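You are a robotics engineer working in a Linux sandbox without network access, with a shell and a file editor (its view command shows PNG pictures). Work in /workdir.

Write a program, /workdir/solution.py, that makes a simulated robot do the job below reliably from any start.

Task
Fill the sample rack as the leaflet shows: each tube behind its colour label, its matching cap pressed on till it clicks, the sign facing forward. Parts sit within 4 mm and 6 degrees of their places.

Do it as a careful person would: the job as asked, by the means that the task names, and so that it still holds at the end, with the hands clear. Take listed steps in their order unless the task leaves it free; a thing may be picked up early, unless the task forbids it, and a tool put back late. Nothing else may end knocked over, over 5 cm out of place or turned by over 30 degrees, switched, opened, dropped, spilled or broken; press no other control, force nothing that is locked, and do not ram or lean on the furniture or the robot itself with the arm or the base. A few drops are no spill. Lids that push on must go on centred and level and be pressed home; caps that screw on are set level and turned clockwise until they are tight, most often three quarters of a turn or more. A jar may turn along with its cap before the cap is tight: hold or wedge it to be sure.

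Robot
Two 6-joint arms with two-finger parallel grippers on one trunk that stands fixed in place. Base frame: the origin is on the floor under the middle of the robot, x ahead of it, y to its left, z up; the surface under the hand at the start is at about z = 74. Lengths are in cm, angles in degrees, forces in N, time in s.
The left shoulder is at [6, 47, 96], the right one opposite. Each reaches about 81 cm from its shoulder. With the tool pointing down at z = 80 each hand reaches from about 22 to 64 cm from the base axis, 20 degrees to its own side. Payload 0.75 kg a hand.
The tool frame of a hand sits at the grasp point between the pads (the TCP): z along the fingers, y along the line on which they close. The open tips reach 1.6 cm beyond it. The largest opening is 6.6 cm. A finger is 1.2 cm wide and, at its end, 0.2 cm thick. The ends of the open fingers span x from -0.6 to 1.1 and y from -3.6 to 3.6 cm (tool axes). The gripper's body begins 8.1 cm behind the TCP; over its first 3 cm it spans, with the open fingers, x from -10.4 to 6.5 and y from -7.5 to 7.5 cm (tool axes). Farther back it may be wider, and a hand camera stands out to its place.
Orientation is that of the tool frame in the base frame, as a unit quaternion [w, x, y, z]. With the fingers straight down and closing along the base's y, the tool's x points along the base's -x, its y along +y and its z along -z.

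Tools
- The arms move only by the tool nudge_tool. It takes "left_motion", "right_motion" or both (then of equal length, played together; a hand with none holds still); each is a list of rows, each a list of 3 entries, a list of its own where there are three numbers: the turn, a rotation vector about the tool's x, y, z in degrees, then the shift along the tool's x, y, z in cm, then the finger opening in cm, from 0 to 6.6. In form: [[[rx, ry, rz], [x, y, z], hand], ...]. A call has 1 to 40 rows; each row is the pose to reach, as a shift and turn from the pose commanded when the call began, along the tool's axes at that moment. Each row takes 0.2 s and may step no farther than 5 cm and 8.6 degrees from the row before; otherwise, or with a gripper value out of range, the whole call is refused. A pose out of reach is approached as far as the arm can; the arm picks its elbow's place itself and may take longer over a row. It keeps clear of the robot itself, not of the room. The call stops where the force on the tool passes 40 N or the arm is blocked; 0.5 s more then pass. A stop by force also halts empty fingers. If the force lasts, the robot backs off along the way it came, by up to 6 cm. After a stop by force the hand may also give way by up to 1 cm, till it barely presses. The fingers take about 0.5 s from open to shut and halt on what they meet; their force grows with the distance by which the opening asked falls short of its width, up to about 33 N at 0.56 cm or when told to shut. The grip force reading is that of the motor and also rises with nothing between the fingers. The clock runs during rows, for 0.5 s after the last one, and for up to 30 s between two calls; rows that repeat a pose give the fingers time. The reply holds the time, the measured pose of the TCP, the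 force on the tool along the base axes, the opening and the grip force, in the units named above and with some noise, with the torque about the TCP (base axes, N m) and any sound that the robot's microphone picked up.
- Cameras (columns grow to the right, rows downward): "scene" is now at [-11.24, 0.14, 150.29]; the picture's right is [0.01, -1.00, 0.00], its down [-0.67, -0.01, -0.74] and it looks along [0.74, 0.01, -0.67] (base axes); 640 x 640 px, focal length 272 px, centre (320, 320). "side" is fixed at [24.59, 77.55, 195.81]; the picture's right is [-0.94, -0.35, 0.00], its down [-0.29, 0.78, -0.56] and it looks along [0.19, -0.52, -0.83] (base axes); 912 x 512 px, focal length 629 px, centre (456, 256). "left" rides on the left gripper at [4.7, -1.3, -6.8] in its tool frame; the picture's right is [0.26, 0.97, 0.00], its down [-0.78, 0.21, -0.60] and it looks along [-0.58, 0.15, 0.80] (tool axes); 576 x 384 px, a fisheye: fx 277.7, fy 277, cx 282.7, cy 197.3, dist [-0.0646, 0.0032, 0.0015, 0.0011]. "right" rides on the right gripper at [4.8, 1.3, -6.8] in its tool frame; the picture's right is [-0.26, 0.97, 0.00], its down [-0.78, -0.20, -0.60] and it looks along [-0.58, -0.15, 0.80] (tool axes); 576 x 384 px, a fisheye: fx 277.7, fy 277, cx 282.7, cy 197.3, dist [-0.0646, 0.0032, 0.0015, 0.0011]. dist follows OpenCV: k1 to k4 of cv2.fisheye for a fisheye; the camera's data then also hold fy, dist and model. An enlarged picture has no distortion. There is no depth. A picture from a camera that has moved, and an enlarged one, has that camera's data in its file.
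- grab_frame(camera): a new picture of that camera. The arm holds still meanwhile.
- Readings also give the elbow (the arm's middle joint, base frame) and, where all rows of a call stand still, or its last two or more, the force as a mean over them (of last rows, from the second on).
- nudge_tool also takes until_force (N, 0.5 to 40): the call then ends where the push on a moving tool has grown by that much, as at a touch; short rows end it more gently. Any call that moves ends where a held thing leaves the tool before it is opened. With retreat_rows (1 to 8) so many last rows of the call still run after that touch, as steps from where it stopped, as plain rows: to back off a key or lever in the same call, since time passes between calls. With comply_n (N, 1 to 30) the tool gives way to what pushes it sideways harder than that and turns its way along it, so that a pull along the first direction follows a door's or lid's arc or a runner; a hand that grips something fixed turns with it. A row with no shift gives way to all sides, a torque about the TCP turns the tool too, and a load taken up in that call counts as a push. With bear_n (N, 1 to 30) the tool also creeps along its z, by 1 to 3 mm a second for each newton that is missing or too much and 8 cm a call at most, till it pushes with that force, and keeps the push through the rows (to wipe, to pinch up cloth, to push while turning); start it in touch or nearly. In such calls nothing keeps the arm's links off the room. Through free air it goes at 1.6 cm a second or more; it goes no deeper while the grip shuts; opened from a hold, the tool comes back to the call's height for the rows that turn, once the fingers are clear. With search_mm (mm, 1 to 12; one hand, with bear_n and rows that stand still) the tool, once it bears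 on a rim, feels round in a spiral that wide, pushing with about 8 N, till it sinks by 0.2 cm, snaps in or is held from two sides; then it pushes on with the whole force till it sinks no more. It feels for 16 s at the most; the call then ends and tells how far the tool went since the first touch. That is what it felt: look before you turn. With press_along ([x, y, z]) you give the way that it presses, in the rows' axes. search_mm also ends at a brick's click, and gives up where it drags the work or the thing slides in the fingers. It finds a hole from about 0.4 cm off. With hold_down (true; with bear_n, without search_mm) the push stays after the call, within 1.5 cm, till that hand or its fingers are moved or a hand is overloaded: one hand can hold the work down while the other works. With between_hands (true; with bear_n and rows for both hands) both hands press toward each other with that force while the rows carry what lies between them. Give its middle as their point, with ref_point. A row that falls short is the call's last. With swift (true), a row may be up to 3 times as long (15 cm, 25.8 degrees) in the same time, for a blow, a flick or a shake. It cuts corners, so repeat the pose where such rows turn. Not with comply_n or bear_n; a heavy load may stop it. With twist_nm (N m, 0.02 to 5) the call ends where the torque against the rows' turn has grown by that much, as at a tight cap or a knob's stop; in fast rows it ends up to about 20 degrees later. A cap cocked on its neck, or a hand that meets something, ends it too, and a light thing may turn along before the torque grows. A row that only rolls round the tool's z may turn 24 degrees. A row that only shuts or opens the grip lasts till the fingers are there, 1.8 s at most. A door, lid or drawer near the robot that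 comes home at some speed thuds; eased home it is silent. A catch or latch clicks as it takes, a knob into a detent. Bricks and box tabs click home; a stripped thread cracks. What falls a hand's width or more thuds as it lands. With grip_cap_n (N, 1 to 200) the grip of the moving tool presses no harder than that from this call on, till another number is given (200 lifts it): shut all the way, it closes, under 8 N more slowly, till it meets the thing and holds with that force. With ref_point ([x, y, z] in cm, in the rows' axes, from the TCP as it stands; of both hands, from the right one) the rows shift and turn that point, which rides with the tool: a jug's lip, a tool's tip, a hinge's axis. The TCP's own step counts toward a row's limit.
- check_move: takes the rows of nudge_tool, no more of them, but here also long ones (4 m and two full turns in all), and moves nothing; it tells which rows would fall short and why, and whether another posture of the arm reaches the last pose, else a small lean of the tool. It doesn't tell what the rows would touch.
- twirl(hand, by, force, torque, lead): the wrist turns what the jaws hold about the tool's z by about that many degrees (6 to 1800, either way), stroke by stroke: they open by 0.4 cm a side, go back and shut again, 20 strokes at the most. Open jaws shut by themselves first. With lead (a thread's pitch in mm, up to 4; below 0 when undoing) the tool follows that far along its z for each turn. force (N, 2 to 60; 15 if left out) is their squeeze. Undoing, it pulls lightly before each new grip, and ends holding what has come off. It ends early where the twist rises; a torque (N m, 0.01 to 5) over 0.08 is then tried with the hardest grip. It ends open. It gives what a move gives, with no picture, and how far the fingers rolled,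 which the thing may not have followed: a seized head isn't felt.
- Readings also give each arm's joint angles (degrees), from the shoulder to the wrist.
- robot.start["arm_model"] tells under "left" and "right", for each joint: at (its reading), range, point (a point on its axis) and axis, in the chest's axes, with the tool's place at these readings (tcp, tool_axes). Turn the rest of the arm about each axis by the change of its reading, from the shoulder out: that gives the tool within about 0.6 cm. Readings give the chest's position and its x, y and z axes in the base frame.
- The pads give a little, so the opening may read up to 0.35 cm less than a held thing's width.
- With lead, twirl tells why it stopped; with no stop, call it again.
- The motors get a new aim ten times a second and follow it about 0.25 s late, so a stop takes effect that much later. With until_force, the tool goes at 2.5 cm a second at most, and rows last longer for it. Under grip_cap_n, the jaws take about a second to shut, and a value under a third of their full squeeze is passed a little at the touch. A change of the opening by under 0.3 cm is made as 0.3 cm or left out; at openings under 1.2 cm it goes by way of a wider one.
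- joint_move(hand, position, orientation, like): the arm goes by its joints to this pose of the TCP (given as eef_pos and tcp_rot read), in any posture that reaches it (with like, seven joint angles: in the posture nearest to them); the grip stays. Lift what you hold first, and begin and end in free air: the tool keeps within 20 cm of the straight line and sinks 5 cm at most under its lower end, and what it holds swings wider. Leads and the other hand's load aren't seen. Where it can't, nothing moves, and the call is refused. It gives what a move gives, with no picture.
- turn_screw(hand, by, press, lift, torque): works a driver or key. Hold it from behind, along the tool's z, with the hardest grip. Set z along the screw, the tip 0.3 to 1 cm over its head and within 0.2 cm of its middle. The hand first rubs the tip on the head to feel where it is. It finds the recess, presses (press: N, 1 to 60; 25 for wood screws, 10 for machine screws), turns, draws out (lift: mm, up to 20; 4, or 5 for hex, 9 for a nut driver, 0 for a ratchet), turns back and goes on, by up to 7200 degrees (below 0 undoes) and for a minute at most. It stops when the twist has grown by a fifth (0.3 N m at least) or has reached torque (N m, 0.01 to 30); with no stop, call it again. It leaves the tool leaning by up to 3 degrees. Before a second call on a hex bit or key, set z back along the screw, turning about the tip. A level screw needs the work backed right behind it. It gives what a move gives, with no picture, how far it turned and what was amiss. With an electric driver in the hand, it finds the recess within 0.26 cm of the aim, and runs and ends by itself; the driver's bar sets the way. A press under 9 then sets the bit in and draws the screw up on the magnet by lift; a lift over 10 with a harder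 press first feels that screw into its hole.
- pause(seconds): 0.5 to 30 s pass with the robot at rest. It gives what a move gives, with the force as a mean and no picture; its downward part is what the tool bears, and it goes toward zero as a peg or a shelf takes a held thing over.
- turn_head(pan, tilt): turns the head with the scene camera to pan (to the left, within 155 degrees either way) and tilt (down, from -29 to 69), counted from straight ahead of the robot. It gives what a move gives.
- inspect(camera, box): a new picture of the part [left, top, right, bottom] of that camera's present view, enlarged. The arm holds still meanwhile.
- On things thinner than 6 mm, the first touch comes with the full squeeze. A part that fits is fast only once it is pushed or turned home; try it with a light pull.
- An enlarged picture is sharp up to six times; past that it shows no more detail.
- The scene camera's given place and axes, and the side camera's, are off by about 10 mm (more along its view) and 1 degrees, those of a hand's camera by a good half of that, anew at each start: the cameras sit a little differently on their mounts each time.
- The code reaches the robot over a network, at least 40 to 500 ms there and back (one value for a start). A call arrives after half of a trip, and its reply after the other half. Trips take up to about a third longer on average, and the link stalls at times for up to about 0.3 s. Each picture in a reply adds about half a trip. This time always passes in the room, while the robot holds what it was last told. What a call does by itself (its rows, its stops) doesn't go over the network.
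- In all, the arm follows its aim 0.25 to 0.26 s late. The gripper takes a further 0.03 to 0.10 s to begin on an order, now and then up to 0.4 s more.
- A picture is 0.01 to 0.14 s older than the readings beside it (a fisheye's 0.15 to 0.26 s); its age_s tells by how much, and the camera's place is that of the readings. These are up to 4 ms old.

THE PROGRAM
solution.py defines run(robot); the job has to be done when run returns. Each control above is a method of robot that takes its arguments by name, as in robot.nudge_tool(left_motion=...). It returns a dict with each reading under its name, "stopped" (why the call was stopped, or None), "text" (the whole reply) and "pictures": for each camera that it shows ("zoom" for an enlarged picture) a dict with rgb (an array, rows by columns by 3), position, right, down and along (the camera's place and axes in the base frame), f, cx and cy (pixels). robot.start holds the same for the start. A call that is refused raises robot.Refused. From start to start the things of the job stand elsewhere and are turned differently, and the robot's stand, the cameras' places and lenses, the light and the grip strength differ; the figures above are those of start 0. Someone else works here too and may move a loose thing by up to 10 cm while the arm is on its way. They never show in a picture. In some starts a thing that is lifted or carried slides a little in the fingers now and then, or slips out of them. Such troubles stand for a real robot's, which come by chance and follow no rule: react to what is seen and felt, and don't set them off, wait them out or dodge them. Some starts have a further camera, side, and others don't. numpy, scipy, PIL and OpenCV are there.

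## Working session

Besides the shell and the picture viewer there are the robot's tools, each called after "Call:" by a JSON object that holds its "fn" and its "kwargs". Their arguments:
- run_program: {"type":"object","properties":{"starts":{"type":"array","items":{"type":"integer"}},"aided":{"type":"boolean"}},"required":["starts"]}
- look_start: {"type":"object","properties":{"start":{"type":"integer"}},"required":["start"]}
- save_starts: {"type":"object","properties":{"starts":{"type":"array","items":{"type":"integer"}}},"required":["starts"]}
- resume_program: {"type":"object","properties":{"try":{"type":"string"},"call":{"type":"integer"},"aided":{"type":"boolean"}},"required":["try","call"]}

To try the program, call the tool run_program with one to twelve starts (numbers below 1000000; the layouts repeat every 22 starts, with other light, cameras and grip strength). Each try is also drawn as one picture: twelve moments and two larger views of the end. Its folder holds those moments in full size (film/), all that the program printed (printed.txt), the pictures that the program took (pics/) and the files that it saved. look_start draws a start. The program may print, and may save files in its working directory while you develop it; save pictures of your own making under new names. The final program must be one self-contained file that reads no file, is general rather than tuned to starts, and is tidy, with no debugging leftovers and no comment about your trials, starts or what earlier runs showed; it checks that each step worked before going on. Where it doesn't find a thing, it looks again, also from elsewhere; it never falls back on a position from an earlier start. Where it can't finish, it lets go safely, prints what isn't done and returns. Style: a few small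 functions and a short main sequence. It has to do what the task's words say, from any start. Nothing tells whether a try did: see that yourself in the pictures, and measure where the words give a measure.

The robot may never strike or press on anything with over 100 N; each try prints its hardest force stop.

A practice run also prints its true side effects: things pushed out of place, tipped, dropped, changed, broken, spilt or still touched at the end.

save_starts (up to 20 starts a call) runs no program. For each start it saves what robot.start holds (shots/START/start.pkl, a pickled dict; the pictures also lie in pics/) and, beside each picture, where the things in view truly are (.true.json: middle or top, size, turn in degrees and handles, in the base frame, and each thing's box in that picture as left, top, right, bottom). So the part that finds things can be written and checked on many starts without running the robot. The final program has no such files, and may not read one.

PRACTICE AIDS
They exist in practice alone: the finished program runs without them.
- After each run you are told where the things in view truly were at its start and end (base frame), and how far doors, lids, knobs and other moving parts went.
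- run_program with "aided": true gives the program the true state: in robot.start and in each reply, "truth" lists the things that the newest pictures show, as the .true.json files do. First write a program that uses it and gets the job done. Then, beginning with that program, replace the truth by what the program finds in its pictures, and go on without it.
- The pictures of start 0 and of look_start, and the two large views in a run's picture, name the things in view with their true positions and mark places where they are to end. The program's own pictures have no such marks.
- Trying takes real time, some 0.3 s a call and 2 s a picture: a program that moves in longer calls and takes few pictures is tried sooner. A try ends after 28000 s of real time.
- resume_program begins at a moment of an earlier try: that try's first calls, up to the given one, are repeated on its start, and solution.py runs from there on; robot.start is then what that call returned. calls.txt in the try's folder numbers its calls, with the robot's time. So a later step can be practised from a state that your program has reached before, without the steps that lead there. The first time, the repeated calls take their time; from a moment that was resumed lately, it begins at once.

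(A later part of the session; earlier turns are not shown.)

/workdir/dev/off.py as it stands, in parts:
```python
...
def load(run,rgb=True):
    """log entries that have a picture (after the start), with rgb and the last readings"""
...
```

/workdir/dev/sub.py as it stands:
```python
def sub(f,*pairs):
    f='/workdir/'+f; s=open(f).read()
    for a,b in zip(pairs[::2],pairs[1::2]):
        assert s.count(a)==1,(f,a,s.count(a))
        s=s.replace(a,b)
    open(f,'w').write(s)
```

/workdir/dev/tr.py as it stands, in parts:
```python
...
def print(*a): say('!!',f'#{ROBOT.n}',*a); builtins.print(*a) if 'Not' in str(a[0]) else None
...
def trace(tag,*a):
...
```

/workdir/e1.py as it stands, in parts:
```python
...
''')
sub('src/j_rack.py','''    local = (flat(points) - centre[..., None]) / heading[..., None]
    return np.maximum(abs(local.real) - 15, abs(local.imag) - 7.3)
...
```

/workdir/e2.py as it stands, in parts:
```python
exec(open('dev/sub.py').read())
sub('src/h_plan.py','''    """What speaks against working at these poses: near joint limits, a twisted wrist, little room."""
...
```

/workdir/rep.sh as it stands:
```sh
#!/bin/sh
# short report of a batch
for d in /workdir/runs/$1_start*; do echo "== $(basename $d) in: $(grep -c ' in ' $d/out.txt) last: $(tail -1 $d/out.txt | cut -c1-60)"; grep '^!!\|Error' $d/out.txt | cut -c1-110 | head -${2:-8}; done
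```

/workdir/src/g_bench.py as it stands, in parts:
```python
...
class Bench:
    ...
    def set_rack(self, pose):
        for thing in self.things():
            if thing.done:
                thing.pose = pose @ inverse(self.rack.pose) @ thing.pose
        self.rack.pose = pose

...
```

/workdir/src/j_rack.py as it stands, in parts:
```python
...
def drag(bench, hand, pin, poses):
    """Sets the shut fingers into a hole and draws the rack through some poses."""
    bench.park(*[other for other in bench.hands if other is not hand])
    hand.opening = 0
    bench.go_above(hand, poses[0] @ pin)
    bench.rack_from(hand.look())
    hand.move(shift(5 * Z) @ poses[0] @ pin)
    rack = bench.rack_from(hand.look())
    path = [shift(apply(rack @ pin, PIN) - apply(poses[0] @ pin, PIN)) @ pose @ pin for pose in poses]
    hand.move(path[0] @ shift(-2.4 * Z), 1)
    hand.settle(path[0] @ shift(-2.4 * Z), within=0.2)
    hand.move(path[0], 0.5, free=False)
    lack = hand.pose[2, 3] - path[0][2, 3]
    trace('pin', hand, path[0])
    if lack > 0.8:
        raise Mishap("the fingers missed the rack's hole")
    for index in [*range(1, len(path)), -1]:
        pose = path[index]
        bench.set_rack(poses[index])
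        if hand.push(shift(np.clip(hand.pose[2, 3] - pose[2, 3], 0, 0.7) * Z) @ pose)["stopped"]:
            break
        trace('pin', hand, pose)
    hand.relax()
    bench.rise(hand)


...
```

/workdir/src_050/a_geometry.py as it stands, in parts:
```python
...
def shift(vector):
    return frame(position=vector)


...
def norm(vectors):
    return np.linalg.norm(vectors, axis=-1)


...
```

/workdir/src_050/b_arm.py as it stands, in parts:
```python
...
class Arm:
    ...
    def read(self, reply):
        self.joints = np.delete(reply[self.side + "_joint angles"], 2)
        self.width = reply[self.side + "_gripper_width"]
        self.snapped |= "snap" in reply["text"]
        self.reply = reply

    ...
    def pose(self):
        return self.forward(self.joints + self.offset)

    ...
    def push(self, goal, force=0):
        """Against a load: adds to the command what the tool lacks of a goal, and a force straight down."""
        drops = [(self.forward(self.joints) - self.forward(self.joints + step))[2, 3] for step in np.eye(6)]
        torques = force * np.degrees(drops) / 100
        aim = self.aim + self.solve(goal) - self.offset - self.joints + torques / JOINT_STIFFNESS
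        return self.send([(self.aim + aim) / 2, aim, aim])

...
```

Call:
{"fn": "run_program", "kwargs": {"starts": [86,87,88,89,95,92,93,94,96,98], "aided": true}}

```text
start 86: the program ran to its end; ended at 1328 s after 910 calls; force stops 1, the hardest at 40 N; side effects: none; picture: runs/051_start86/film.png
truly, at the start (base frame, cm): sample rack middle [56.1, 3.0, 79.9], turned 5.0 degrees; black button tube middle [56.5, 43.9, 78.8], turned -61.0 degrees; red button tube middle [60.2, -16.8, 78.8], turned -83.0 degrees; blue button tube middle [39.6, 21.4, 78.8], turned -134.0 degrees; yellow button tube middle [59.2, -27.3, 78.8], turned -120.0 degrees; green button tube middle [51.1, 33.7, 78.8], turned 44.0 degrees; pink button tube middle [56.1, -33.8, 78.8], turned -91.0 degrees; orange button tube middle [46.9, 15.1, 78.8], turned -107.0 degrees; purple button tube middle [51.9, -17.6, 78.8], turned 116.0 degrees; header sign middle [61.2, 26.1, 79.2], turned -75.0 degrees; black tube cap middle [34.9, -16.2, 75.0], turned 84.0 degrees; red tube cap middle [51.3, 25.8, 75.0], turned 0.0 degrees; blue tube cap middle [34.9, -40.6, 75.0], turned 168.0 degrees; yellow tube cap middle [36.3, 11.1, 75.0], turned -125.0 degrees; green tube cap middle [41.9, -22.9, 75.0], turned 104.0 degrees; pink tube cap middle [39.0, 28.5, 75.0], turned -64.0 degrees
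truly, at the end (base frame, cm): sample rack middle [34.9, -1.6, 79.9], turned -90.0 degrees; black button tube middle [30.5, 9.7, 79.8], turned -73.0 degrees; red button tube middle [30.4, 3.2, 79.8], turned -79.0 degrees; blue button tube middle [30.3, -3.3, 79.8], turned -101.0 degrees; yellow button tube middle [30.3, -9.7, 79.8], turned -108.0 degrees; green button tube middle [36.9, 6.4, 83.0], turned 56.0 degrees; pink button tube middle [36.7, 0.0, 83.0], turned -71.0 degrees; orange button tube middle [36.7, -6.5, 83.0], turned -59.0 degrees; purple button tube middle [36.8, -13.0, 83.0], turned 79.0 degrees; header sign middle [41.2, -1.5, 88.7], turned -90.0 degrees; black tube cap middle [30.5, 9.7, 84.4], turned 177.0 degrees; red tube cap middle [30.4, 3.2, 84.4], turned 20.0 degrees; blue tube cap middle [30.3, -3.3, 84.4], turned 107.0 degrees; yellow tube cap middle [30.3, -9.8, 84.4], turned -165.0 degrees; green tube cap middle [36.9, 6.4, 87.6], turned 163.0 degrees; pink tube cap middle [36.7, 0.0, 87.6], turned -34.0 degrees

start 87: the program ran to its end; ended at 1455 s after 890 calls; force stops 0; side effects: none; picture: runs/051_start87/film.png
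truly, at the start (base frame, cm): sample rack middle [57.6, 9.7, 79.9], turned -85.0 degrees; black button tube middle [53.2, 51.2, 78.8], turned -83.0 degrees; red button tube middle [61.3, -15.3, 78.8], turned -61.0 degrees; blue button tube middle [51.2, 37.8, 78.8], turned -59.0 degrees; yellow button tube middle [64.1, -27.5, 78.8], turned -77.0 degrees; green button tube middle [53.5, 43.2, 78.8], turned -92.0 degrees; pink button tube middle [64.0, -21.5, 78.8], turned -115.0 degrees; orange button tube middle [42.2, 24.0, 78.8], turned 123.0 degrees; purple button tube middle [40.4, -4.1, 78.8], turned -93.0 degrees; header sign middle [62.8, 39.8, 79.2], turned -112.0 degrees; black tube cap middle [33.0, -10.2, 75.0], turned 134.0 degrees; red tube cap middle [36.0, 36.0, 75.0], turned 61.0 degrees; blue tube cap middle [48.7, -34.6, 75.0], turned 170.0 degrees; yellow tube cap middle [51.8, 31.7, 75.0], turned -17.0 degrees; green tube cap middle [44.0, -14.9, 75.0], turned 53.0 degrees; pink tube cap middle [42.6, 35.4, 75.0], turned -47.0 degrees
truly, at the end (base frame, cm): sample rack middle [36.0, -1.0, 79.9], turned -92.0 degrees; black button tube middle [31.8, 10.4, 79.8], turned -99.0 degrees; red button tube middle [31.6, 4.0, 79.8], turned -75.0 degrees; blue button tube middle [31.5, -2.4, 79.8], turned -55.0 degrees; yellow button tube middle [31.3, -9.1, 79.8], turned -71.0 degrees; green button tube middle [38.2, 7.0, 83.0], turned -144.0 degrees; pink button tube middle [37.9, 0.6, 83.0], turned -148.0 degrees; orange button tube middle [37.8, -6.0, 83.0], turned 112.0 degrees; purple button tube middle [37.7, -12.5, 83.0], turned -111.0 degrees; header sign middle [42.3, -1.1, 88.7], turned -91.0 degrees; black tube cap middle [31.8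, 10.4, 84.4], turned 118.0 degrees; red tube cap middle [31.6, 4.0, 84.4], turned 68.0 degrees; blue tube cap middle [31.5, -2.4, 84.4], turned 163.0 degrees; yellow tube cap middle [31.3, -9.1, 84.4], turned -101.0 degrees; green tube cap middle [38.2, 7.0, 87.6], turned -128.0 degrees; pink tube cap middle [37.9, 0.6, 87.6], turned -121.0 degrees

start 88: the program ran to its end; ended at 1564 s after 935 calls; force stops 0; side effects: none; picture: runs/051_start88/film.png
truly, at the start (base frame, cm): sample rack middle [62.8, 12.1, 79.9], turned -89.0 degrees; black button tube middle [54.6, 50.3, 78.8], turned -45.0 degrees; red button tube middle [58.9, -15.2, 78.8], turned -67.0 degrees; blue button tube middle [43.3, 25.5, 78.8], turned -112.0 degrees; yellow button tube middle [61.2, -24.4, 78.8], turned -121.0 degrees; green button tube middle [61.0, 32.2, 78.8], turned -62.0 degrees; pink button tube middle [50.3, -30.8, 78.8], turned -87.0 degrees; orange button tube middle [50.6, 18.1, 78.8], turned -106.0 degrees; purple button tube middle [51.7, -20.2, 78.8], turned -67.0 degrees; header sign middle [69.6, 41.2, 79.2], turned -59.0 degrees; black tube cap middle [33.7, -10.8, 75.0], turned 140.0 degrees; red tube cap middle [53.0, 39.3, 75.0], turned -5.0 degrees; blue tube cap middle [54.1, -36.6, 75.0], turned -163.0 degrees; yellow tube cap middle [49.8, 28.9, 75.0], turned -116.0 degrees; green tube cap middle [44.4, -10.3, 75.0], turned -124.0 degrees; pink tube cap middle [37.5, 32.1, 75.0], turned -45.0 degrees
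truly, at the end (base frame, cm): sample rack middle [37.1, -0.8, 79.9], turned -92.0 degrees; black button tube middle [33.1, 10.8, 79.8], turned -60.0 degrees; red button tube middle [32.9, 4.3, 79.8], turned -67.0 degrees; blue button tube middle [32.4, -2.1, 79.8], turned -80.0 degrees; yellow button tube middle [32.2, -8.7, 79.8], turned -111.0 degrees; green button tube middle [39.3, 7.3, 83.0], turned -54.0 degrees; pink button tube middle [39.0, 0.7, 83.0], turned -57.0 degrees; orange button tube middle [38.7, -5.8, 83.0], turned -122.0 degrees; purple button tube middle [38.6, -12.3, 83.0], turned -79.0 degrees; header sign middle [43.4, -0.9, 88.7], turned -92.0 degrees; black tube cap middle [33.1, 10.8, 84.4], turned -152.0 degrees; red tube cap middle [32.9, 4.3, 84.4], turned 7.0 degrees; blue tube cap middle [32.4, -2.1, 84.4], turned -141.0 degrees; yellow tube cap middle [32.2, -8.7, 84.4], turned 135.0 degrees; green tube cap middle [39.3, 7.3, 87.6], turned 112.0 degrees; pink tube cap middle [39.0, 0.7, 87.6], turned -134.0 degrees

start 89: the program ran to its end; ended at 1351 s after 934 calls; force stops 0; side effects: none; picture: runs/051_start89/film.png
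truly, at the start (base frame, cm): sample rack middle [62.4, 6.0, 79.9], turned 6.0 degrees; black button tube middle [58.9, 35.0, 78.8], turned -91.0 degrees; red button tube middle [53.6, -18.2, 78.8], turned 65.0 degrees; blue button tube middle [51.4, 26.6, 78.8], turned -124.0 degrees; yellow button tube middle [63.4, -24.9, 78.8], turned -62.0 degrees; green button tube middle [61.0, 28.4, 78.8], turned -84.0 degrees; pink button tube middle [59.6, -39.1, 78.8], turned -111.0 degrees; orange button tube middle [52.9, 20.9, 78.8], turned -63.0 degrees; purple button tube middle [52.2, -31.5, 78.8], turned -112.0 degrees; header sign middle [68.6, 32.2, 79.2], turned -79.0 degrees; black tube cap middle [35.9, -23.9, 75.0], turned 125.0 degrees; red tube cap middle [51.3, 33.6, 75.0], turned -43.0 degrees; blue tube cap middle [37.6, -40.9, 75.0], turned 122.0 degrees; yellow tube cap middle [34.5, 12.2, 75.0], turned -77.0 degrees; green tube cap middle [32.8, -10.3, 75.0], turned 106.0 degrees; pink tube cap middle [43.6, 23.8, 75.0], turned -61.0 degrees
truly, at the end (base frame, cm): sample rack middle [34.6, -0.1, 79.9], turned -92.0 degrees; black button tube middle [30.5, 11.5, 79.8], turned -91.0 degrees; red button tube middle [30.4, 4.9, 79.8], turned 56.0 degrees; blue button tube middle [30.0, -1.5, 79.8], turned -105.0 degrees; yellow button tube middle [29.8, -8.1, 79.8], turned -53.0 degrees; green button tube middle [36.9, 7.9, 83.0], turned -58.0 degrees; pink button tube middle [36.7, 1.4, 83.0], turned -106.0 degrees; orange button tube middle [36.3, -5.1, 83.0], turned -40.0 degrees; purple button tube middle [36.2, -11.6, 83.0], turned -125.0 degrees; header sign middle [41.0, -0.3, 88.7], turned -92.0 degrees; black tube cap middle [30.5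, 11.5, 84.4], turned 97.0 degrees; red tube cap middle [30.4, 4.9, 84.4], turned -19.0 degrees; blue tube cap middle [30.0, -1.5, 84.4], turned 107.0 degrees; yellow tube cap middle [29.8, -8.1, 84.4], turned -41.0 degrees; green tube cap middle [36.9, 7.9, 87.6], turned 36.0 degrees; pink tube cap middle [36.7, 1.4, 87.6], turned -110.0 degrees

start 95: the program ran to its end; ended at 1235 s after 721 calls; force stops 0; side effects: none; picture: runs/051_start95/film.png
truly, at the start (base frame, cm): sample rack middle [54.4, -0.1, 79.9], turned -96.0 degrees; black button tube middle [62.2, 27.5, 78.8], turned -89.0 degrees; red button tube middle [65.6, -22.7, 78.8], turned -66.0 degrees; blue button tube middle [59.7, 32.5, 78.8], turned -76.0 degrees; yellow button tube middle [52.1, -36.1, 78.8], turned 3.0 degrees; green button tube middle [53.4, 29.8, 78.8], turned -119.0 degrees; pink button tube middle [65.0, -31.7, 78.8], turned 16.0 degrees; orange button tube middle [61.6, 22.1, 78.8], turned -118.0 degrees; purple button tube middle [52.5, -29.0, 78.8], turned -114.0 degrees; header sign middle [77.7, 27.5, 79.2], turned -111.0 degrees; black tube cap middle [36.4, -24.4, 75.0], turned 117.0 degrees; red tube cap middle [38.5, 28.9, 75.0], turned -15.0 degrees; blue tube cap middle [57.8, -33.6, 75.0], turned -7.0 degrees; yellow tube cap middle [41.0, 16.0, 75.0], turned -83.0 degrees; green tube cap middle [50.2, -23.2, 75.0], turned 107.0 degrees; pink tube cap middle [47.1, 32.7, 75.0], turned -16.0 degrees
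truly, at the end (base frame, cm): sample rack middle [36.8, -1.1, 79.9], turned -90.0 degrees; black button tube middle [32.2, 10.4, 79.8], turned -58.0 degrees; red button tube middle [32.3, 3.8, 79.8], turned -59.0 degrees; blue button tube middle [32.2, -2.6, 79.8], turned -72.0 degrees; yellow button tube middle [32.3, -9.1, 79.8], turned 9.0 degrees; green button tube middle [38.7, 7.0, 83.0], turned -105.0 degrees; pink button tube middle [38.6, 0.5, 83.0], turned 32.0 degrees; orange button tube middle [38.6, -5.9, 83.0], turned -156.0 degrees; purple button tube middle [38.7, -12.5, 83.0], turned -135.0 degrees; header sign middle [43.0, -1.0, 88.7], turned -90.0 degrees; black tube cap middle [32.2, 10.4, 84.4], turned 61.0 degrees; red tube cap middle [32.3, 3.8, 84.4], turned 17.0 degrees; blue tube cap middle [32.2, -2.6, 84.4], turned 30.0 degrees; yellow tube cap middle [32.3, -9.1, 84.4], turned -124.0 degrees; green tube cap middle [38.7, 7.0, 87.6], turned 120.0 degrees; pink tube cap middle [38.6, 0.5, 87.6], turned -27.0 degrees

start 92: the program ran to its end; ended at 1348 s after 934 calls; force stops 0; side effects: none; picture: runs/051_start92/film.png
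truly, at the start (base frame, cm): sample rack middle [62.2, 14.3, 79.9], turned 2.0 degrees; black button tube middle [60.5, 42.1, 78.8], turned -57.0 degrees; red button tube middle [63.4, -14.9, 78.8], turned -90.0 degrees; blue button tube middle [43.3, 23.7, 78.8], turned -71.0 degrees; yellow button tube middle [59.3, -28.9, 78.8], turned 52.0 degrees; green button tube middle [59.8, 36.7, 78.8], turned -110.0 degrees; pink button tube middle [58.5, -17.9, 78.8], turned -97.0 degrees; orange button tube middle [41.2, 17.0, 78.8], turned -67.0 degrees; purple button tube middle [42.4, -4.9, 78.8], turned -125.0 degrees; header sign middle [73.4, 34.5, 79.2], turned -122.0 degrees; black tube cap middle [58.0, -12.5, 75.0], turned 75.0 degrees; red tube cap middle [39.2, 30.1, 75.0], turned -3.0 degrees; blue tube cap middle [34.8, -20.2, 75.0], turned 54.0 degrees; yellow tube cap middle [48.9, 26.1, 75.0], turned -120.0 degrees; green tube cap middle [32.1, -0.9, 75.0], turned 60.0 degrees; pink tube cap middle [50.7, 34.7, 75.0], turned -88.0 degrees
truly, at the end (base frame, cm): sample rack middle [37.0, -0.8, 79.9], turned -90.0 degrees; black button tube middle [32.6, 10.7, 79.8], turned -57.0 degrees; red button tube middle [32.5, 4.0, 79.8], turned -102.0 degrees; blue button tube middle [32.5, -2.4, 79.8], turned -37.0 degrees; yellow button tube middle [32.4, -9.0, 79.8], turned 62.0 degrees; green button tube middle [38.9, 7.3, 83.0], turned -169.0 degrees; pink button tube middle [38.8, 0.7, 83.0], turned -100.0 degrees; orange button tube middle [38.8, -5.7, 83.0], turned -79.0 degrees; purple button tube middle [38.9, -12.3, 83.0], turned -147.0 degrees; header sign middle [43.3, -0.8, 88.7], turned -90.0 degrees; black tube cap middle [32.6, 10.7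, 84.4], turned -147.0 degrees; red tube cap middle [32.5, 4.0, 84.4], turned 27.0 degrees; blue tube cap middle [32.5, -2.4, 84.4], turned -11.0 degrees; yellow tube cap middle [32.4, -9.0, 84.4], turned 178.0 degrees; green tube cap middle [38.9, 7.3, 87.6], turned -82.0 degrees; pink tube cap middle [38.8, 0.7, 87.6], turned -91.0 degrees

start 93: the program ran to its end; ended at 1381 s after 755 calls; force stops 0; side effects: none; picture: runs/051_start93/film.png
truly, at the start (base frame, cm): sample rack middle [61.9, -10.8, 79.9], turned -101.0 degrees; black button tube middle [58.2, 34.7, 78.8], turned -61.0 degrees; red button tube middle [64.0, -34.2, 78.8], turned -90.0 degrees; blue button tube middle [52.4, 18.9, 78.8], turned -94.0 degrees; yellow button tube middle [62.4, -44.9, 78.8], turned -54.0 degrees; green button tube middle [57.3, 27.6, 78.8], turned -112.0 degrees; pink button tube middle [61.7, -54.8, 78.8], turned -108.0 degrees; orange button tube middle [46.4, 5.8, 78.8], turned -98.0 degrees; purple button tube middle [54.1, -37.0, 78.8], turned -56.0 degrees; header sign middle [64.0, 15.3, 79.2], turned -51.0 degrees; black tube cap middle [48.4, -37.1, 75.0], turned 105.0 degrees; red tube cap middle [37.5, 23.5, 75.0], turned -23.0 degrees; blue tube cap middle [36.1, -48.4, 75.0], turned 153.0 degrees; yellow tube cap middle [32.6, 1.2, 75.0], turned -59.0 degrees; green tube cap middle [47.2, -25.5, 75.0], turned 71.0 degrees; pink tube cap middle [47.4, 20.5, 75.0], turned -97.0 degrees
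truly, at the end (base frame, cm): sample rack middle [34.6, -0.8, 79.9], turned -90.0 degrees; black button tube middle [30.2, 10.5, 79.8], turned -57.0 degrees; red button tube middle [30.1, 4.0, 79.8], turned -73.0 degrees; blue button tube middle [30.2, -2.5, 79.8], turned -79.0 degrees; yellow button tube middle [30.1, -9.0, 79.8], turned -20.0 degrees; green button tube middle [36.5, 7.3, 83.0], turned -62.0 degrees; pink button tube middle [36.5, 0.8, 83.0], turned -66.0 degrees; orange button tube middle [36.5, -5.7, 83.0], turned -86.0 degrees; purple button tube middle [36.7, -12.2, 83.0], turned -43.0 degrees; header sign middle [41.0, -0.8, 88.7], turned -90.0 degrees; black tube cap middle [30.2, 10.5, 84.4], turned -180.0 degrees; red tube cap middle [30.1, 4.0, 84.4], turned -34.0 degrees; blue tube cap middle [30.2, -2.5, 84.4], turned -102.0 degrees; yellow tube cap middle [30.1, -9.0, 84.4], turned -123.0 degrees; green tube cap middle [36.5, 7.3, 87.6], turned 125.0 degrees; pink tube cap middle [36.5, 0.8, 87.6], turned -96.0 degrees

start 94: the program ran to its end; ended at 1119 s after 752 calls; force stops 0; side effects: none; picture: runs/051_start94/film.png
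truly, at the start (base frame, cm): sample rack middle [61.2, -11.1, 79.9], turned -74.0 degrees; black button tube middle [61.7, 27.5, 78.8], turned -119.0 degrees; red button tube middle [45.9, -20.8, 78.8], turned -110.0 degrees; blue button tube middle [61.5, 19.6, 78.8], turned -45.0 degrees; yellow button tube middle [63.1, -35.2, 78.8], turned -126.0 degrees; green button tube middle [51.2, 17.2, 78.8], turned -75.0 degrees; pink button tube middle [52.5, -43.1, 78.8], turned -96.0 degrees; orange button tube middle [53.0, 12.3, 78.8], turned -89.0 degrees; purple button tube middle [52.5, -31.1, 78.8], turned -127.0 degrees; header sign middle [69.4, 17.9, 79.2], turned -110.0 degrees; black tube cap middle [37.9, -27.6, 75.0], turned 134.0 degrees; red tube cap middle [38.6, 21.5, 75.0], turned -37.0 degrees; blue tube cap middle [36.7, -38.7, 75.0], turned -137.0 degrees; yellow tube cap middle [36.1, 7.1, 75.0], turned -66.0 degrees; green tube cap middle [45.1, -33.6, 75.0], turned 64.0 degrees; pink tube cap middle [53.1, 24.1, 75.0], turned -65.0 degrees
truly, at the end (base frame, cm): sample rack middle [36.6, -2.4, 79.9], turned -89.0 degrees; black button tube middle [31.9, 8.9, 79.8], turned -99.0 degrees; red button tube middle [32.0, 2.4, 79.8], turned -123.0 degrees; blue button tube middle [32.2, -4.1, 79.8], turned -32.0 degrees; yellow button tube middle [32.1, -10.6, 79.8], turned -100.0 degrees; green button tube middle [38.3, 5.9, 83.0], turned -47.0 degrees; pink button tube middle [38.4, -0.8, 83.0], turned -47.0 degrees; orange button tube middle [38.4, -7.2, 83.0], turned -32.0 degrees; purple button tube middle [38.7, -13.8, 83.0], turned -115.0 degrees; header sign middle [42.9, -2.2, 88.7], turned -90.0 degrees; black tube cap middle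 [31.9, 8.9, 84.4], turned -156.0 degrees; red tube cap middle [32.0, 2.4, 84.4], turned 2.0 degrees; blue tube cap middle [32.2, -4.1, 84.4], turned 164.0 degrees; yellow tube cap middle [32.1, -10.6, 84.4], turned -145.0 degrees; green tube cap middle [38.3, 5.9, 87.6], turned 44.0 degrees; pink tube cap middle [38.4, -0.8, 87.6], turned -104.0 degrees

start 96: the program ran to its end; ended at 1584 s after 850 calls; force stops 0; side effects: none; picture: runs/051_start96/film.png
truly, at the start (base frame, cm): sample rack middle [60.0, -10.4, 79.9], turned -102.0 degrees; black button tube middle [59.3, 24.6, 78.8], turned -80.0 degrees; red button tube middle [63.5, -34.0, 78.8], turned -67.0 degrees; blue button tube middle [58.8, 17.3, 78.8], turned -15.0 degrees; yellow button tube middle [52.5, -44.8, 78.8], turned 134.0 degrees; green button tube middle [52.3, 17.5, 78.8], turned -86.0 degrees; pink button tube middle [63.7, -43.0, 78.8], turned -84.0 degrees; orange button tube middle [51.1, 11.4, 78.8], turned -75.0 degrees; purple button tube middle [58.4, -37.2, 78.8], turned -59.0 degrees; header sign middle [66.7, 19.9, 79.2], turned -96.0 degrees; black tube cap middle [52.7, -30.2, 75.0], turned 109.0 degrees; red tube cap middle [51.1, 28.1, 75.0], turned 8.0 degrees; blue tube cap middle [32.3, -39.3, 75.0], turned -170.0 degrees; yellow tube cap middle [44.8, 2.1, 75.0], turned -118.0 degrees; green tube cap middle [41.5, -22.1, 75.0], turned 47.0 degrees; pink tube cap middle [35.4, 11.9, 75.0], turned -33.0 degrees
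truly, at the end (base frame, cm): sample rack middle [36.2, -2.0, 79.9], turned -86.0 degrees; black button tube middle [31.0, 9.0, 79.8], turned -29.0 degrees; red button tube middle [31.3, 2.5, 79.8], turned -52.0 degrees; blue button tube middle [31.9, -3.9, 79.8], turned 15.0 degrees; yellow button tube middle [32.2, -10.4, 79.8], turned -169.0 degrees; green button tube middle [37.5, 6.2, 83.0], turned -71.0 degrees; pink button tube middle [37.9, -0.2, 83.0], turned -42.0 degrees; orange button tube middle [38.3, -6.8, 83.0], turned 60.0 degrees; purple button tube middle [38.9, -13.2, 83.0], turned -42.0 degrees; header sign middle [42.4, -1.4, 88.7], turned -86.0 degrees; black tube cap middle [31.0, 9.0, 84.4], turned 159.0 degrees; red tube cap middle [31.3, 2.5, 84.4], turned -3.0 degrees; blue tube cap middle [31.9, -3.9, 84.4], turned -74.0 degrees; yellow tube cap middle [32.2, -10.4, 84.4], turned 85.0 degrees; green tube cap middle [37.5, 6.2, 87.6], turned 155.0 degrees; pink tube cap middle [37.9, -0.2, 87.6], turned -38.0 degrees

start 98: the program ran to its end; ended at 1294 s after 783 calls; force stops 0; side effects: none; picture: runs/051_start98/film.png
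truly, at the start (base frame, cm): sample rack middle [60.3, 10.1, 79.9], turned -77.0 degrees; black button tube middle [58.8, 52.9, 78.8], turned -101.0 degrees; red button tube middle [43.4, -4.3, 78.8], turned -77.0 degrees; blue button tube middle [56.5, 36.6, 78.8], turned -87.0 degrees; yellow button tube middle [58.3, -27.0, 78.8], turned -57.0 degrees; green button tube middle [61.8, 45.0, 78.8], turned 106.0 degrees; pink button tube middle [55.0, -33.3, 78.8], turned -94.0 degrees; orange button tube middle [46.7, 21.2, 78.8], turned -87.0 degrees; purple button tube middle [60.8, -15.6, 78.8], turned 77.0 degrees; header sign middle [76.3, 38.8, 79.2], turned -87.0 degrees; black tube cap middle [39.2, -18.0, 75.0], turned 130.0 degrees; red tube cap middle [50.0, 48.8, 75.0], turned 25.0 degrees; blue tube cap middle [38.9, -31.4, 75.0], turned 46.0 degrees; yellow tube cap middle [43.6, 29.6, 75.0], turned -101.0 degrees; green tube cap middle [51.4, -16.8, 75.0], turned 63.0 degrees; pink tube cap middle [44.7, 37.5, 75.0], turned -29.0 degrees
truly, at the end (base frame, cm): sample rack middle [36.1, -2.1, 79.9], turned -90.0 degrees; black button tube middle [31.7, 9.3, 79.8], turned -123.0 degrees; red button tube middle [31.5, 2.7, 79.8], turned -12.0 degrees; blue button tube middle [31.6, -3.8, 79.8], turned -84.0 degrees; yellow button tube middle [31.7, -10.2, 79.8], turned -44.0 degrees; green button tube middle [38.0, 6.0, 83.0], turned 85.0 degrees; pink button tube middle [37.9, -0.5, 83.0], turned -78.0 degrees; orange button tube middle [38.0, -6.9, 83.0], turned -144.0 degrees; purple button tube middle [38.2, -13.5, 83.0], turned 78.0 degrees; header sign middle [42.4, -2.0, 88.7], turned -90.0 degrees; black tube cap middle [31.7, 9.3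, 84.4], turned 87.0 degrees; red tube cap middle [31.5, 2.7, 84.4], turned 15.0 degrees; blue tube cap middle [31.6, -3.8, 84.4], turned -4.0 degrees; yellow tube cap middle [31.7, -10.2, 84.4], turned 151.0 degrees; green tube cap middle [38.0, 6.0, 87.6], turned -7.0 degrees; pink tube cap middle [37.9, -0.5, 87.6], turned -19.0 degrees
```

```bash
cd /workdir; ./rep.sh 051; cat runs/051*/mem.txt; cat runs/051*/printed.txt; cp -r src src_051; grep -n 'stopped\|force on' runs/051_start86/out.txt | cut -c1-220
```

```text
== 051_start86 in: 19 last: !! #910 The rack is filled.
!! #692 the black cap is not in the fingers
!! #768 the rack is not where it was
!! #910 The rack is filled.
== 051_start87 in: 17 last: !! #890 The rack is filled.
!! #58 the hands have seen too little of the rack
!! #171 the black cap has been moved
!! #890 The rack is filled.
== 051_start88 in: 21 last: !! #935 The rack is filled.
!! #440 the green cap has been moved
!! #453 the pink cap has been moved
!! #935 The rack is filled.
== 051_start89 in: 18 last: !! #934 The rack is filled.
!! #59 the hands have seen too little of the rack
!! #934 The rack is filled.
== 051_start92 in: 19 last: !! #934 The rack is filled.
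!! #934 The rack is filled.
== 051_start93 in: 17 last: !! #755 The rack is filled.
!! #755 The rack is filled.
== 051_start94 in: 17 last: !! #752 The rack is filled.
!! #752 The rack is filled.
== 051_start95 in: 17 last: !! #721 The rack is filled.
!! #524 the rack is not where it was
!! #568 the red cap has been moved
!! #721 The rack is filled.
== 051_start96 in: 17 last: !! #850 The rack is filled.
!! #850 The rack is filled.
== 051_start98 in: 17 last: !! #783 The rack is filled.
!! #115 the yellow cap has been moved
!! #783 The rack is filled.
404 MB 72 s
396 MB 64 s
412 MB 66 s
412 MB 72 s
407 MB 68 s
407 MB 57 s
405 MB 55 s
394 MB 50 s
394 MB 59 s
402 MB 57 s
```

```bash
cd /workdir && grep -B6 -A7 '^!! #692' runs/051_start86/out.txt | cut -c1-200; echo; grep -B8 -A6 '^!! #768' runs/051_start86/out.txt | cut -c1-200; echo;  grep -B5 -A4 '^!! #524' runs/051_start95/out.txt | cut -c1-200; for x in 87:171 88:440 88:453 95:568 98:115; do echo; grep -B2 -A2 "^!! #${x#*:}" runs/051_start${x%:*}/out.txt | cut -c1-200; done; python - <<'E'
import pickle
log=pickle.load(open('/workdir/runs/051_start86/log.pkl','rb'))
for e in log:
    if e.get('stopped'): print(e['n'],e['stopped'][:150])
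E
```

```text
#677 press [0.26 0.07 0.21] lean 1 true [0.12 0.13 -0.05] tilt 0 [-1.9, -5.6, 12.6]  
#683 seated yellow tube [0.06 0.06 0.01] sup 1.00 ([30.4, -9.6, 79.8], 0)
#683 == add_part black cap play [0.24 0.14 -0.10 0.11] [0.41 0.26 -0.22 0.18]
#686 survey 3 rack [35.23 -1.85] -90.3 true [34.90 -1.60] -90
#688 locate black cap [38.40 -51.44] moved [0.20 0.06] sup 1.00 vs true [0.40 -0.04]
#690 locate black cap [38.28 -51.31] moved [-0.13 0.13] sup 0.83 vs true [0.28 0.09]
!! #692 the black cap is not in the fingers
#696 == add_part black cap play [0.24 0.14 -0.10 0.11] [0.27 0.10 -0.14 0.15]
#700 survey 3 rack [35.23 -1.85] -90.3 true [34.90 -1.60] -90
#702 locate black cap [28.45 -51.22] moved [0.05 -0.42] sup 1.00 vs true [0.35 -0.02]
#704 locate black cap [28.54 -51.15] moved [0.09 0.07] sup 0.79 vs true [0.44 0.05]
#707 hold r black cap tilt 22 w 3.0 fit [0.02 0.03 0.11] sup 0.58 gain -0.0 true-mine [0.11 -0.38 0.09] tilt 0 vs 0
#710 hold r black cap tilt 22 w 3.0 fit [0.26 0.07 0.02] sup 0.74 gain 0.0 true-mine [-0.11 0.36 -0.14] tilt 1 vs 0
#710 rack [35.17 -1.56 74.15] yaw -90.4 lean 0.3 sup 0.82

#754 press [-0.07 -0.05 -0.04] lean 0 true [-0.20 -0.07 0.15] tilt 1 [-1.7, 7.6, 15.0]  
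#755 press [-0.05 0.04 -0.13] lean 0 true [-0.30 0.03 0.05] tilt 2 [-1.2, 3.5, 20.0]  heard: snap
#761 seated red cap [0.04 -0.10 0.06] sup 0.91 ([30.4, 3.2, 84.4], 0)
#761 == add_part blue cap play [0.12 0.20 -0.25 0.34] [0.40 -0.37 -0.10 0.19]
#764 survey 3 rack [35.23 -1.85] -90.3 true [34.90 -1.60] -90
#766 rack [35.13 -1.61 74.04] yaw -90.1 lean 0.3 sup 0.68
#766 locate blue cap [35.25 -40.74] moved [-0.15 -0.44] sup 1.00 vs true [0.35 -0.14]
#768 rack [36.20 -1.77 73.98] yaw -94.9 lean 0.3 sup 0.34
!! #768 the rack is not where it was
#773 == add_part blue cap play [0.12 0.20 -0.25 0.34] [0.25 -0.35 -0.15 0.37]
#777 survey 3 rack [35.23 -1.85] -90.3 true [34.90 -1.60] -90
#779 locate blue cap [35.16 -40.81] moved [-0.24 -0.51] sup 1.00 vs true [0.26 -0.21]
#781 locate blue cap [35.13 -40.86] moved [-0.03 -0.05] sup 1.00 vs true [0.23 -0.26]
#786 hold r blue cap tilt 14 w 3.0 fit [0.18 0.13 0.17] sup 1.00 gain 0.5 true-mine [0.42 0.27 -0.00] tilt 0 vs 0
#789 hold r blue cap tilt 14 w 3.0 fit [-0.16 0.04 0.13] sup 0.60 gain 0.5 true-mine [0.06 0.34 -0.14] tilt 0 vs 0

#517 == add_part black cap play [0.21 -0.12 -0.04 0.24] [0.43 0.08 -0.10 0.20]
#520 survey 3 rack [36.92 -1.01] -90.0 true [36.80 -1.10] -90
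#522 rack [36.84 -0.87 73.99] yaw -89.9 lean 0.2 sup 0.70
#522 locate black cap [36.52 -24.27] moved [-0.28 -0.07] sup 1.00 vs true [0.12 0.13]
#524 rack [38.13 -1.04 74.33] yaw -94.3 lean 0.2 sup 0.28
!! #524 the rack is not where it was
#529 == add_part black cap play [0.21 -0.12 -0.04 0.24] [0.38 -0.17 -0.15 0.20]
#533 survey 3 rack [36.92 -1.01] -90.0 true [36.80 -1.10] -90
#535 locate black cap [36.52 -24.25] moved [-0.28 -0.05] sup 0.94 vs true [0.12 0.15]
#537 locate black cap [36.53 -24.30] moved [0.01 -0.05] sup 0.90 vs true [0.13 0.10]

#169 locate black cap [32.64 -10.36] moved [0.04 -0.16] sup 1.00 vs true [-0.36 -0.16]
#171 shown black cap [-0.78]
!! #171 the black cap has been moved
#177 == set_up_rack play [0.28 0.21 -0.33 0.27] [0.23 -0.10 0.00 0.29]
#181 survey 3 rack [57.41 9.20] -85.9 true [57.60 9.70] -85

#438 locate green cap [35.45 -30.54] moved [0.05 -0.04] sup 1.00 vs true [-0.65 0.06]
#440 shown green cap [-1.00]
!! #440 the green cap has been moved
#445 == add_part green cap play [0.10 0.38 -0.18 0.33] [0.21 0.09 -0.45 0.21]
#449 survey 3 rack [36.52 -0.59] -91.8 true [37.10 -0.80] -92

#451 locate green cap [32.75 -24.76] moved [0.15 0.14] sup 1.00 vs true [-0.45 0.24]
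#453 shown pink cap [-0.72]
!! #453 the pink cap has been moved
#458 == add_part green cap play [0.10 0.38 -0.18 0.33] [0.24 0.25 -0.04 0.12]
#462 survey 3 rack [36.52 -0.59] -91.8 true [37.10 -0.80] -92

#566 locate red cap [38.78 28.81] moved [-0.12 -0.19] sup 1.00 vs true [0.28 -0.09]
#568 shown red cap [-1.00]
!! #568 the red cap has been moved
#574 == add_part red cap play [0.21 -0.10 -0.03 0.27] [0.24 0.04 -0.15 0.16]
#578 survey 3 rack [36.92 -1.01] -90.0 true [36.80 -1.10] -90

#113 locate yellow cap [42.87 30.27] moved [0.47 -0.13] sup 1.00 vs true [-0.73 0.67]
#115 shown yellow cap [-1.00]
!! #115 the yellow cap has been moved
#120 == set_up_rack play [0.18 0.03 -0.19 0.26] [0.30 -0.12 0.07 0.26]
#124 survey 3 rack [59.89 11.04] -76.0 true [60.30 10.10] -77
125 stopped in row 3 (right hand): the force on the tool passed its limit at 40 N (the readings are from after the stop); the commanded pose is now the me
```

```bash
cd /workdir && awk '{n=substr($1,2)+0} n>=112 && n<=136' runs/051_start86/out.txt | cut -c1-200; grep -h ' pin ' runs/05[01]*/out.txt | python -c "
import sys,re,numpy as np
F=[eval(re.findall(r'\[[^\]]*,[^\]]*\]',l)[0]) for l in sys.stdin]
F=np.array(F); n=np.linalg.norm(F,axis=1); print(len(n),np.percentile(n,[50,90,99,100]))"
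```

```text
#112 rack [56.27 2.74 74.19] yaw 4.6 lean 0.1 sup 1.00
#114 pin r tilt 16 [0.02 0.13 0.11] [-10.6, -11.2, 2.7] [56.1, 3.0, 79.9] 5.0 0 
#115 pin r tilt 16 [0.71 -0.23 0.15] [6.8, 2.0, 3.7] [56.1, 3.0, 79.9] 5.0 0 
#116 pin r tilt 16 [1.51 -0.74 0.17] [22.4, 9.4, 3.6] [56.1, 3.0, 79.9] 5.0 0 
#117 pin r tilt 16 [0.88 -0.39 0.32] [21.4, 6.8, 0.7] [55.0, 3.1, 79.9] 2.0 0 
#118 pin r tilt 16 [0.04 -0.11 0.40] [19.2, 5.1, 6.8] [53.6, 3.2, 79.9] -1.0 0 
#119 pin r tilt 16 [0.06 -0.14 0.48] [20.6, 3.1, 4.6] [52.1, 3.5, 79.9] -5.0 0 
#120 pin r tilt 16 [0.09 -0.10 0.71] [17.2, -0.1, 8.6] [50.7, 3.6, 79.9] -8.0 0 
#121 pin r tilt 16 [0.08 -0.08 0.94] [17.1, -1.7, 8.8] [49.2, 3.7, 79.9] -12.0 0 
#122 pin r tilt 16 [0.07 -0.15 1.02] [8.9, -17.0, 9.6] [47.6, 3.9, 79.9] -15.0 0 
#123 pin r tilt 16 [0.92 -0.35 1.18] [10.6, -20.5, 12.6] [46.8, 4.1, 79.9] -18.0 0 
#124 pin r tilt 16 [2.73 -1.37 1.24] [14.4, -31.1, 18.7] [46.8, 4.1, 79.9] -18.0 0 
#130 track [0.25]
#130 search 0.9754098360655737
#132 survey 3 rack [47.25 4.05] -18.6 true [46.70 4.30] -18
#134 rack [46.98 4.06 74.01] yaw -18.3 lean 0.2 sup 0.99
#134 locate purple tube [52.21 -17.76] moved [0.01 0.14] sup 0.76 vs true [0.31 -0.16]
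#136 rack [46.95 3.95 74.19] yaw -19.0 lean 0.1 sup 0.90
#136 locate purple tube [52.21 -17.70] moved [-0.00 0.05] sup 0.95 vs true [0.31 -0.10]
574 [22.77674115 27.27188817 30.71782647 39.0417725 ]
```

```bash
cd /workdir && python - <<'E'
import glob,re,numpy as np
rows=[]
for f in sorted(glob.glob('runs/04[89]*/out.txt')+glob.glob('runs/05[01]*/out.txt')):
    cur=[]
    for l in open(f):
        if ' pin ' in l:
            m=re.findall(r'\[[^\]]*\]',l); e=[float(x) for x in m[0][1:-1].split()]; F=eval(m[1]); cur.append((e[2],np.hypot(*e[:2]),np.linalg.norm(F),F[2],int(l.split()[4])))
        elif cur: rows.append((f[5:16],np.array(cur))); cur=[]
print(len(rows))
mz=np.array([r[1][:,0].max() for r in rows]); print(np.percentile(mz,[25,50,75,90,100]))
for n,a in rows:
    if a[:,0].max()>.85 or a[:,2].max()>31: print(n,'tilt',a[0,4],'z',a[:,0],'lag',np.round(a[:,1],1),'F',np.round(a[:,2]))
E
```

```text
75
[0.37 0.59 0.81 0.96 1.52]
048_start70 tilt 8.0 z [ 0.33 -0.47 -0.31 -0.16 -0.02  0.15  0.32  0.44  0.5   0.67  0.87  0.87] lag [0.1 0.5 0.4 0.2 0.1 0.2 0.1 0.3 0.1 0.3 0.1 0.1] F [15. 22. 22. 22. 21. 21. 22. 21. 21. 20. 20. 18.]
048_start78 tilt 16.0 z [ 0.03 -0.19 -0.04  0.06  0.05  0.22  0.19  0.36  0.57  0.76  0.75  0.87
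  0.92] lag [0.1 0.9 0.1 0.1 0.2 0.1 0.3 0.1 0.2 0.3 0.1 0.1 0.1] F [16. 25. 22. 25. 23. 23. 23. 23. 25. 22. 23. 24. 24.]
048_start79 tilt 24.0 z [ 0.06 -0.2   0.22  0.34  0.42  0.64  0.83  0.95  1.06  1.14  1.17  1.26] lag [0.2 1.  1.  0.8 0.4 0.2 0.3 0.3 0.5 0.5 0.5 1.2] F [17. 20. 13. 24. 23. 23. 23. 22. 22. 25. 26. 24.]
048_start79 tilt 24.0 z [0.22 0.22 0.38 0.46 0.57 0.61 0.84 0.89 0.93] lag [0.2 0.8 0.3 0.5 0.4 0.3 0.1 0.1 0.2] F [16. 26. 25. 26. 25. 22. 17. 23. 20.]
048_start79 tilt 0.0 z [ 0.3  -0.02 -0.    0.01] lag [0.3 0.4 0.7 0.2] F [ 4. 16. 32. 29.]
050_start82 tilt 16.0 z [0.15 0.1  0.18 0.12 0.15 0.47 0.56 0.84 0.79 0.86 0.71 0.77 0.62 0.56] lag [0.1 0.7 0.7 0.1 0.4 0.3 0.4 0.3 0.6 0.1 0.1 0.1 0.7 0.6] F [11. 15. 18. 18. 16. 17. 17. 17. 27. 22. 23. 25. 23. 20.]
050_start82 tilt 16.0 z [-0.03 -0.29 -0.11 -0.01  0.12  0.27  0.4   0.49  0.75  0.87  0.92] lag [0.1 0.7 0.3 0.4 0.3 0.2 0.3 0.6 0.2 0.1 0.1] F [17. 25. 24. 23. 22. 20. 17. 21. 22. 22. 22.]
050_start86 tilt 16.0 z [0.15 0.06 0.12 0.37 0.5  0.52 0.7  0.67 0.92 1.08 1.15] lag [0.2 0.7 1.6 0.9 0.5 0.3 0.1 1.  0.3 1.  2.9] F [16. 10. 28. 18. 20. 21. 17. 12. 19. 25. 32.]
050_start89 tilt 24.0 z [-0.05 -0.08 -0.12  0.03  0.18  0.45  1.    1.11] lag [0.1 0.7 1.7 1.4 0.  0.1 0.2 0.4] F [26. 11. 26. 18. 20. 22. 31. 15.]
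050_start89 tilt 8.0 z [ 0.07 -0.57 -0.24 -0.14 -0.04  0.07  0.3   0.42  0.49  0.83  0.98  0.96
  0.94  0.98] lag [0.1 0.4 0.2 0.2 0.1 0.  0.2 0.  0.1 0.3 0.3 0.3 0.1 0. ] F [17. 27. 26. 25. 25. 24. 24. 23. 22. 21. 22. 21. 22. 14.]
050_start91 tilt 24.0 z [0.33 0.14 0.23 0.41 0.41 0.49 0.59 0.64 0.62 0.72 0.83 0.93 0.88 0.88] lag [0.2 0.9 1.  1.  0.3 0.1 0.  0.6 0.3 0.3 0.1 0.2 0.2 0.3] F [20. 24. 30. 28. 21. 24. 25. 19. 25. 22. 23. 24. 21. 19.]
051_start86 tilt 16.0 z [0.11 0.15 0.17 0.32 0.4  0.48 0.71 0.94 1.02 1.18 1.24] lag [0.1 0.7 1.7 1.  0.1 0.2 0.1 0.1 0.2 1.  3.1] F [16.  8. 25. 22. 21. 21. 19. 19. 21. 26. 39.]
051_start86 tilt 24.0 z [0.2  0.05 0.15 0.12 0.24 0.26 0.42 0.46 0.61 0.75 1.   1.05] lag [0.1 0.6 0.1 0.  0.  0.1 0.3 0.2 0.2 0.1 0.2 0.2] F [20. 28. 27. 27. 25. 25. 24. 23. 21. 21. 23. 15.]
051_start89 tilt 16.0 z [ 0.2  -0.42 -0.1  -0.08  0.03  0.25  0.42  0.64  0.82  1.06  1.38  1.52
  1.5 ] lag [0.1 0.5 0.1 0.1 0.1 0.1 0.2 0.1 0.2 0.2 0.6 0.5 0.6] F [20. 20. 27. 27. 25. 25. 24. 22. 23. 23. 22. 26. 29.]
051_start92 tilt 24.0 z [0.22 0.21 0.13 0.19 0.35 0.48 0.5  0.67 0.74 0.86 0.92 1.05 1.25 1.3 ] lag [0.  0.6 0.6 0.8 0.9 0.3 0.1 0.3 0.3 0.2 0.2 0.2 0.6 0.4] F [23. 31. 25. 27. 24. 27. 26. 21. 26. 26. 25. 25. 27. 30.]
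051_start93 tilt 16.0 z [ 0.01 -0.05  0.05  0.06  0.21  0.26  0.45  0.64  0.78  0.85  0.88  0.87] lag [0.2 0.9 0.4 0.1 0.3 0.1 0.3 0.1 0.2 0.1 0.2 0.1] F [13. 20. 25. 24. 24. 17. 25. 25. 24. 25. 24. 25.]
051_start94 tilt 24.0 z [-0.05 -0.07 -0.04  0.01  0.13  0.08  0.08  0.23  0.23  0.13] lag [0.  0.8 1.2 0.8 0.1 0.9 0.4 0.4 0.3 0. ] F [13. 25. 28. 19. 19. 23. 30. 30. 32. 26.]
051_start95 tilt 24.0 z [ 0.02 -0.12  0.06  0.18  0.29  0.27  0.29  0.4   0.38  0.47  0.51] lag [0.1 1.  1.  1.1 0.2 0.3 0.1 0.1 0.1 0.1 0.1] F [19. 26. 31. 29. 22. 26. 27. 27. 24. 25. 19.]
```

```bash
cd /workdir && cat > e3.py <<'E'
exec(open('dev/sub.py').read())
sub('src/j_rack.py','''        pose = path[index]
        bench.set_rack(poses[index])
        if hand.push(shift(np.clip(hand.pose[2, 3] - pose[2, 3], 0, 0.7) * Z) @ pose)["stopped"]:
            break
        trace('pin', hand, pose)
''','''        risen = hand.pose[2, 3] - path[index][2, 3]
        if risen > 1.1 or hand.reply["stopped"]:
            break
        hand.push(shift(np.clip(risen, 0, 0.7) * Z) @ path[index])
        bench.set_rack(poses[index])
        trace('pin', hand, path[index])
''')
E
python e3.py; ls -d runs/0[2-5]*_start* | wc -l; cat runs/02[1-9]*/out.txt runs/0[3-5]*/out.txt runs/039*/printed.txt | grep '^!!\|^the ' | sed 's/^!! #[0-9]* //; s/green\|pink\|orange\|purple\|black\|red\|blue\|yellow/C/g' | cut -c1-60 | sort | uniq -c | sort -rn | head -30; grep -l 'not in the fingers\|has slid' runs/02[1-9]*/out.txt runs/0[3-5]*/out.txt runs/039*/printed.txt
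```

```text
128
     61 The rack is filled.
     32 there is no room to set the C cap down
     21 the rack is not where it was
     20 the C tube is not where it was
     20 the C cap has been moved
     18 the C cap does not go home
     14 the fingers missed the rack's hole
     12 the hands have seen too little of the rack
     11 could not find the C tube
      8 the left camera does not show the fingers clearly
      8 the C tube is out of reach
      8 the C cap is not where it was
      7 there is no room to set the C tube down
      7 Not done: C tube, C tube, C tube, C tube, C tube, C tube, C 
      6 the C tube has been moved
      6 Not finished: gave up after repeated mishaps
      5 the C tube has slid in the fingers
      4 the sign is not where it was
      3 the sign does not go into its slot
      3 could not find the sign
      2 the sign has slid in the fingers
      2 the C tube does not go into its hole
      1 the sign is not to be seen
      1 the left arm stopped in row 8 (left hand): the force on the 
      1 the left arm stopped in row 6 (left hand): the held thing le
      1 the left arm stopped in row 4 (left hand): the force on the 
      1 the C tube is not in its place
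      1 the C cap is not in the fingers
      1 the C cap does not snap on
      1 Not done: sign
runs/030_start34/out.txt
runs/037_start48/out.txt
runs/038_start51/out.txt
runs/049_start78/out.txt
runs/050_start85/out.txt
runs/051_start86/out.txt
runs/039_start74/printed.txt
```

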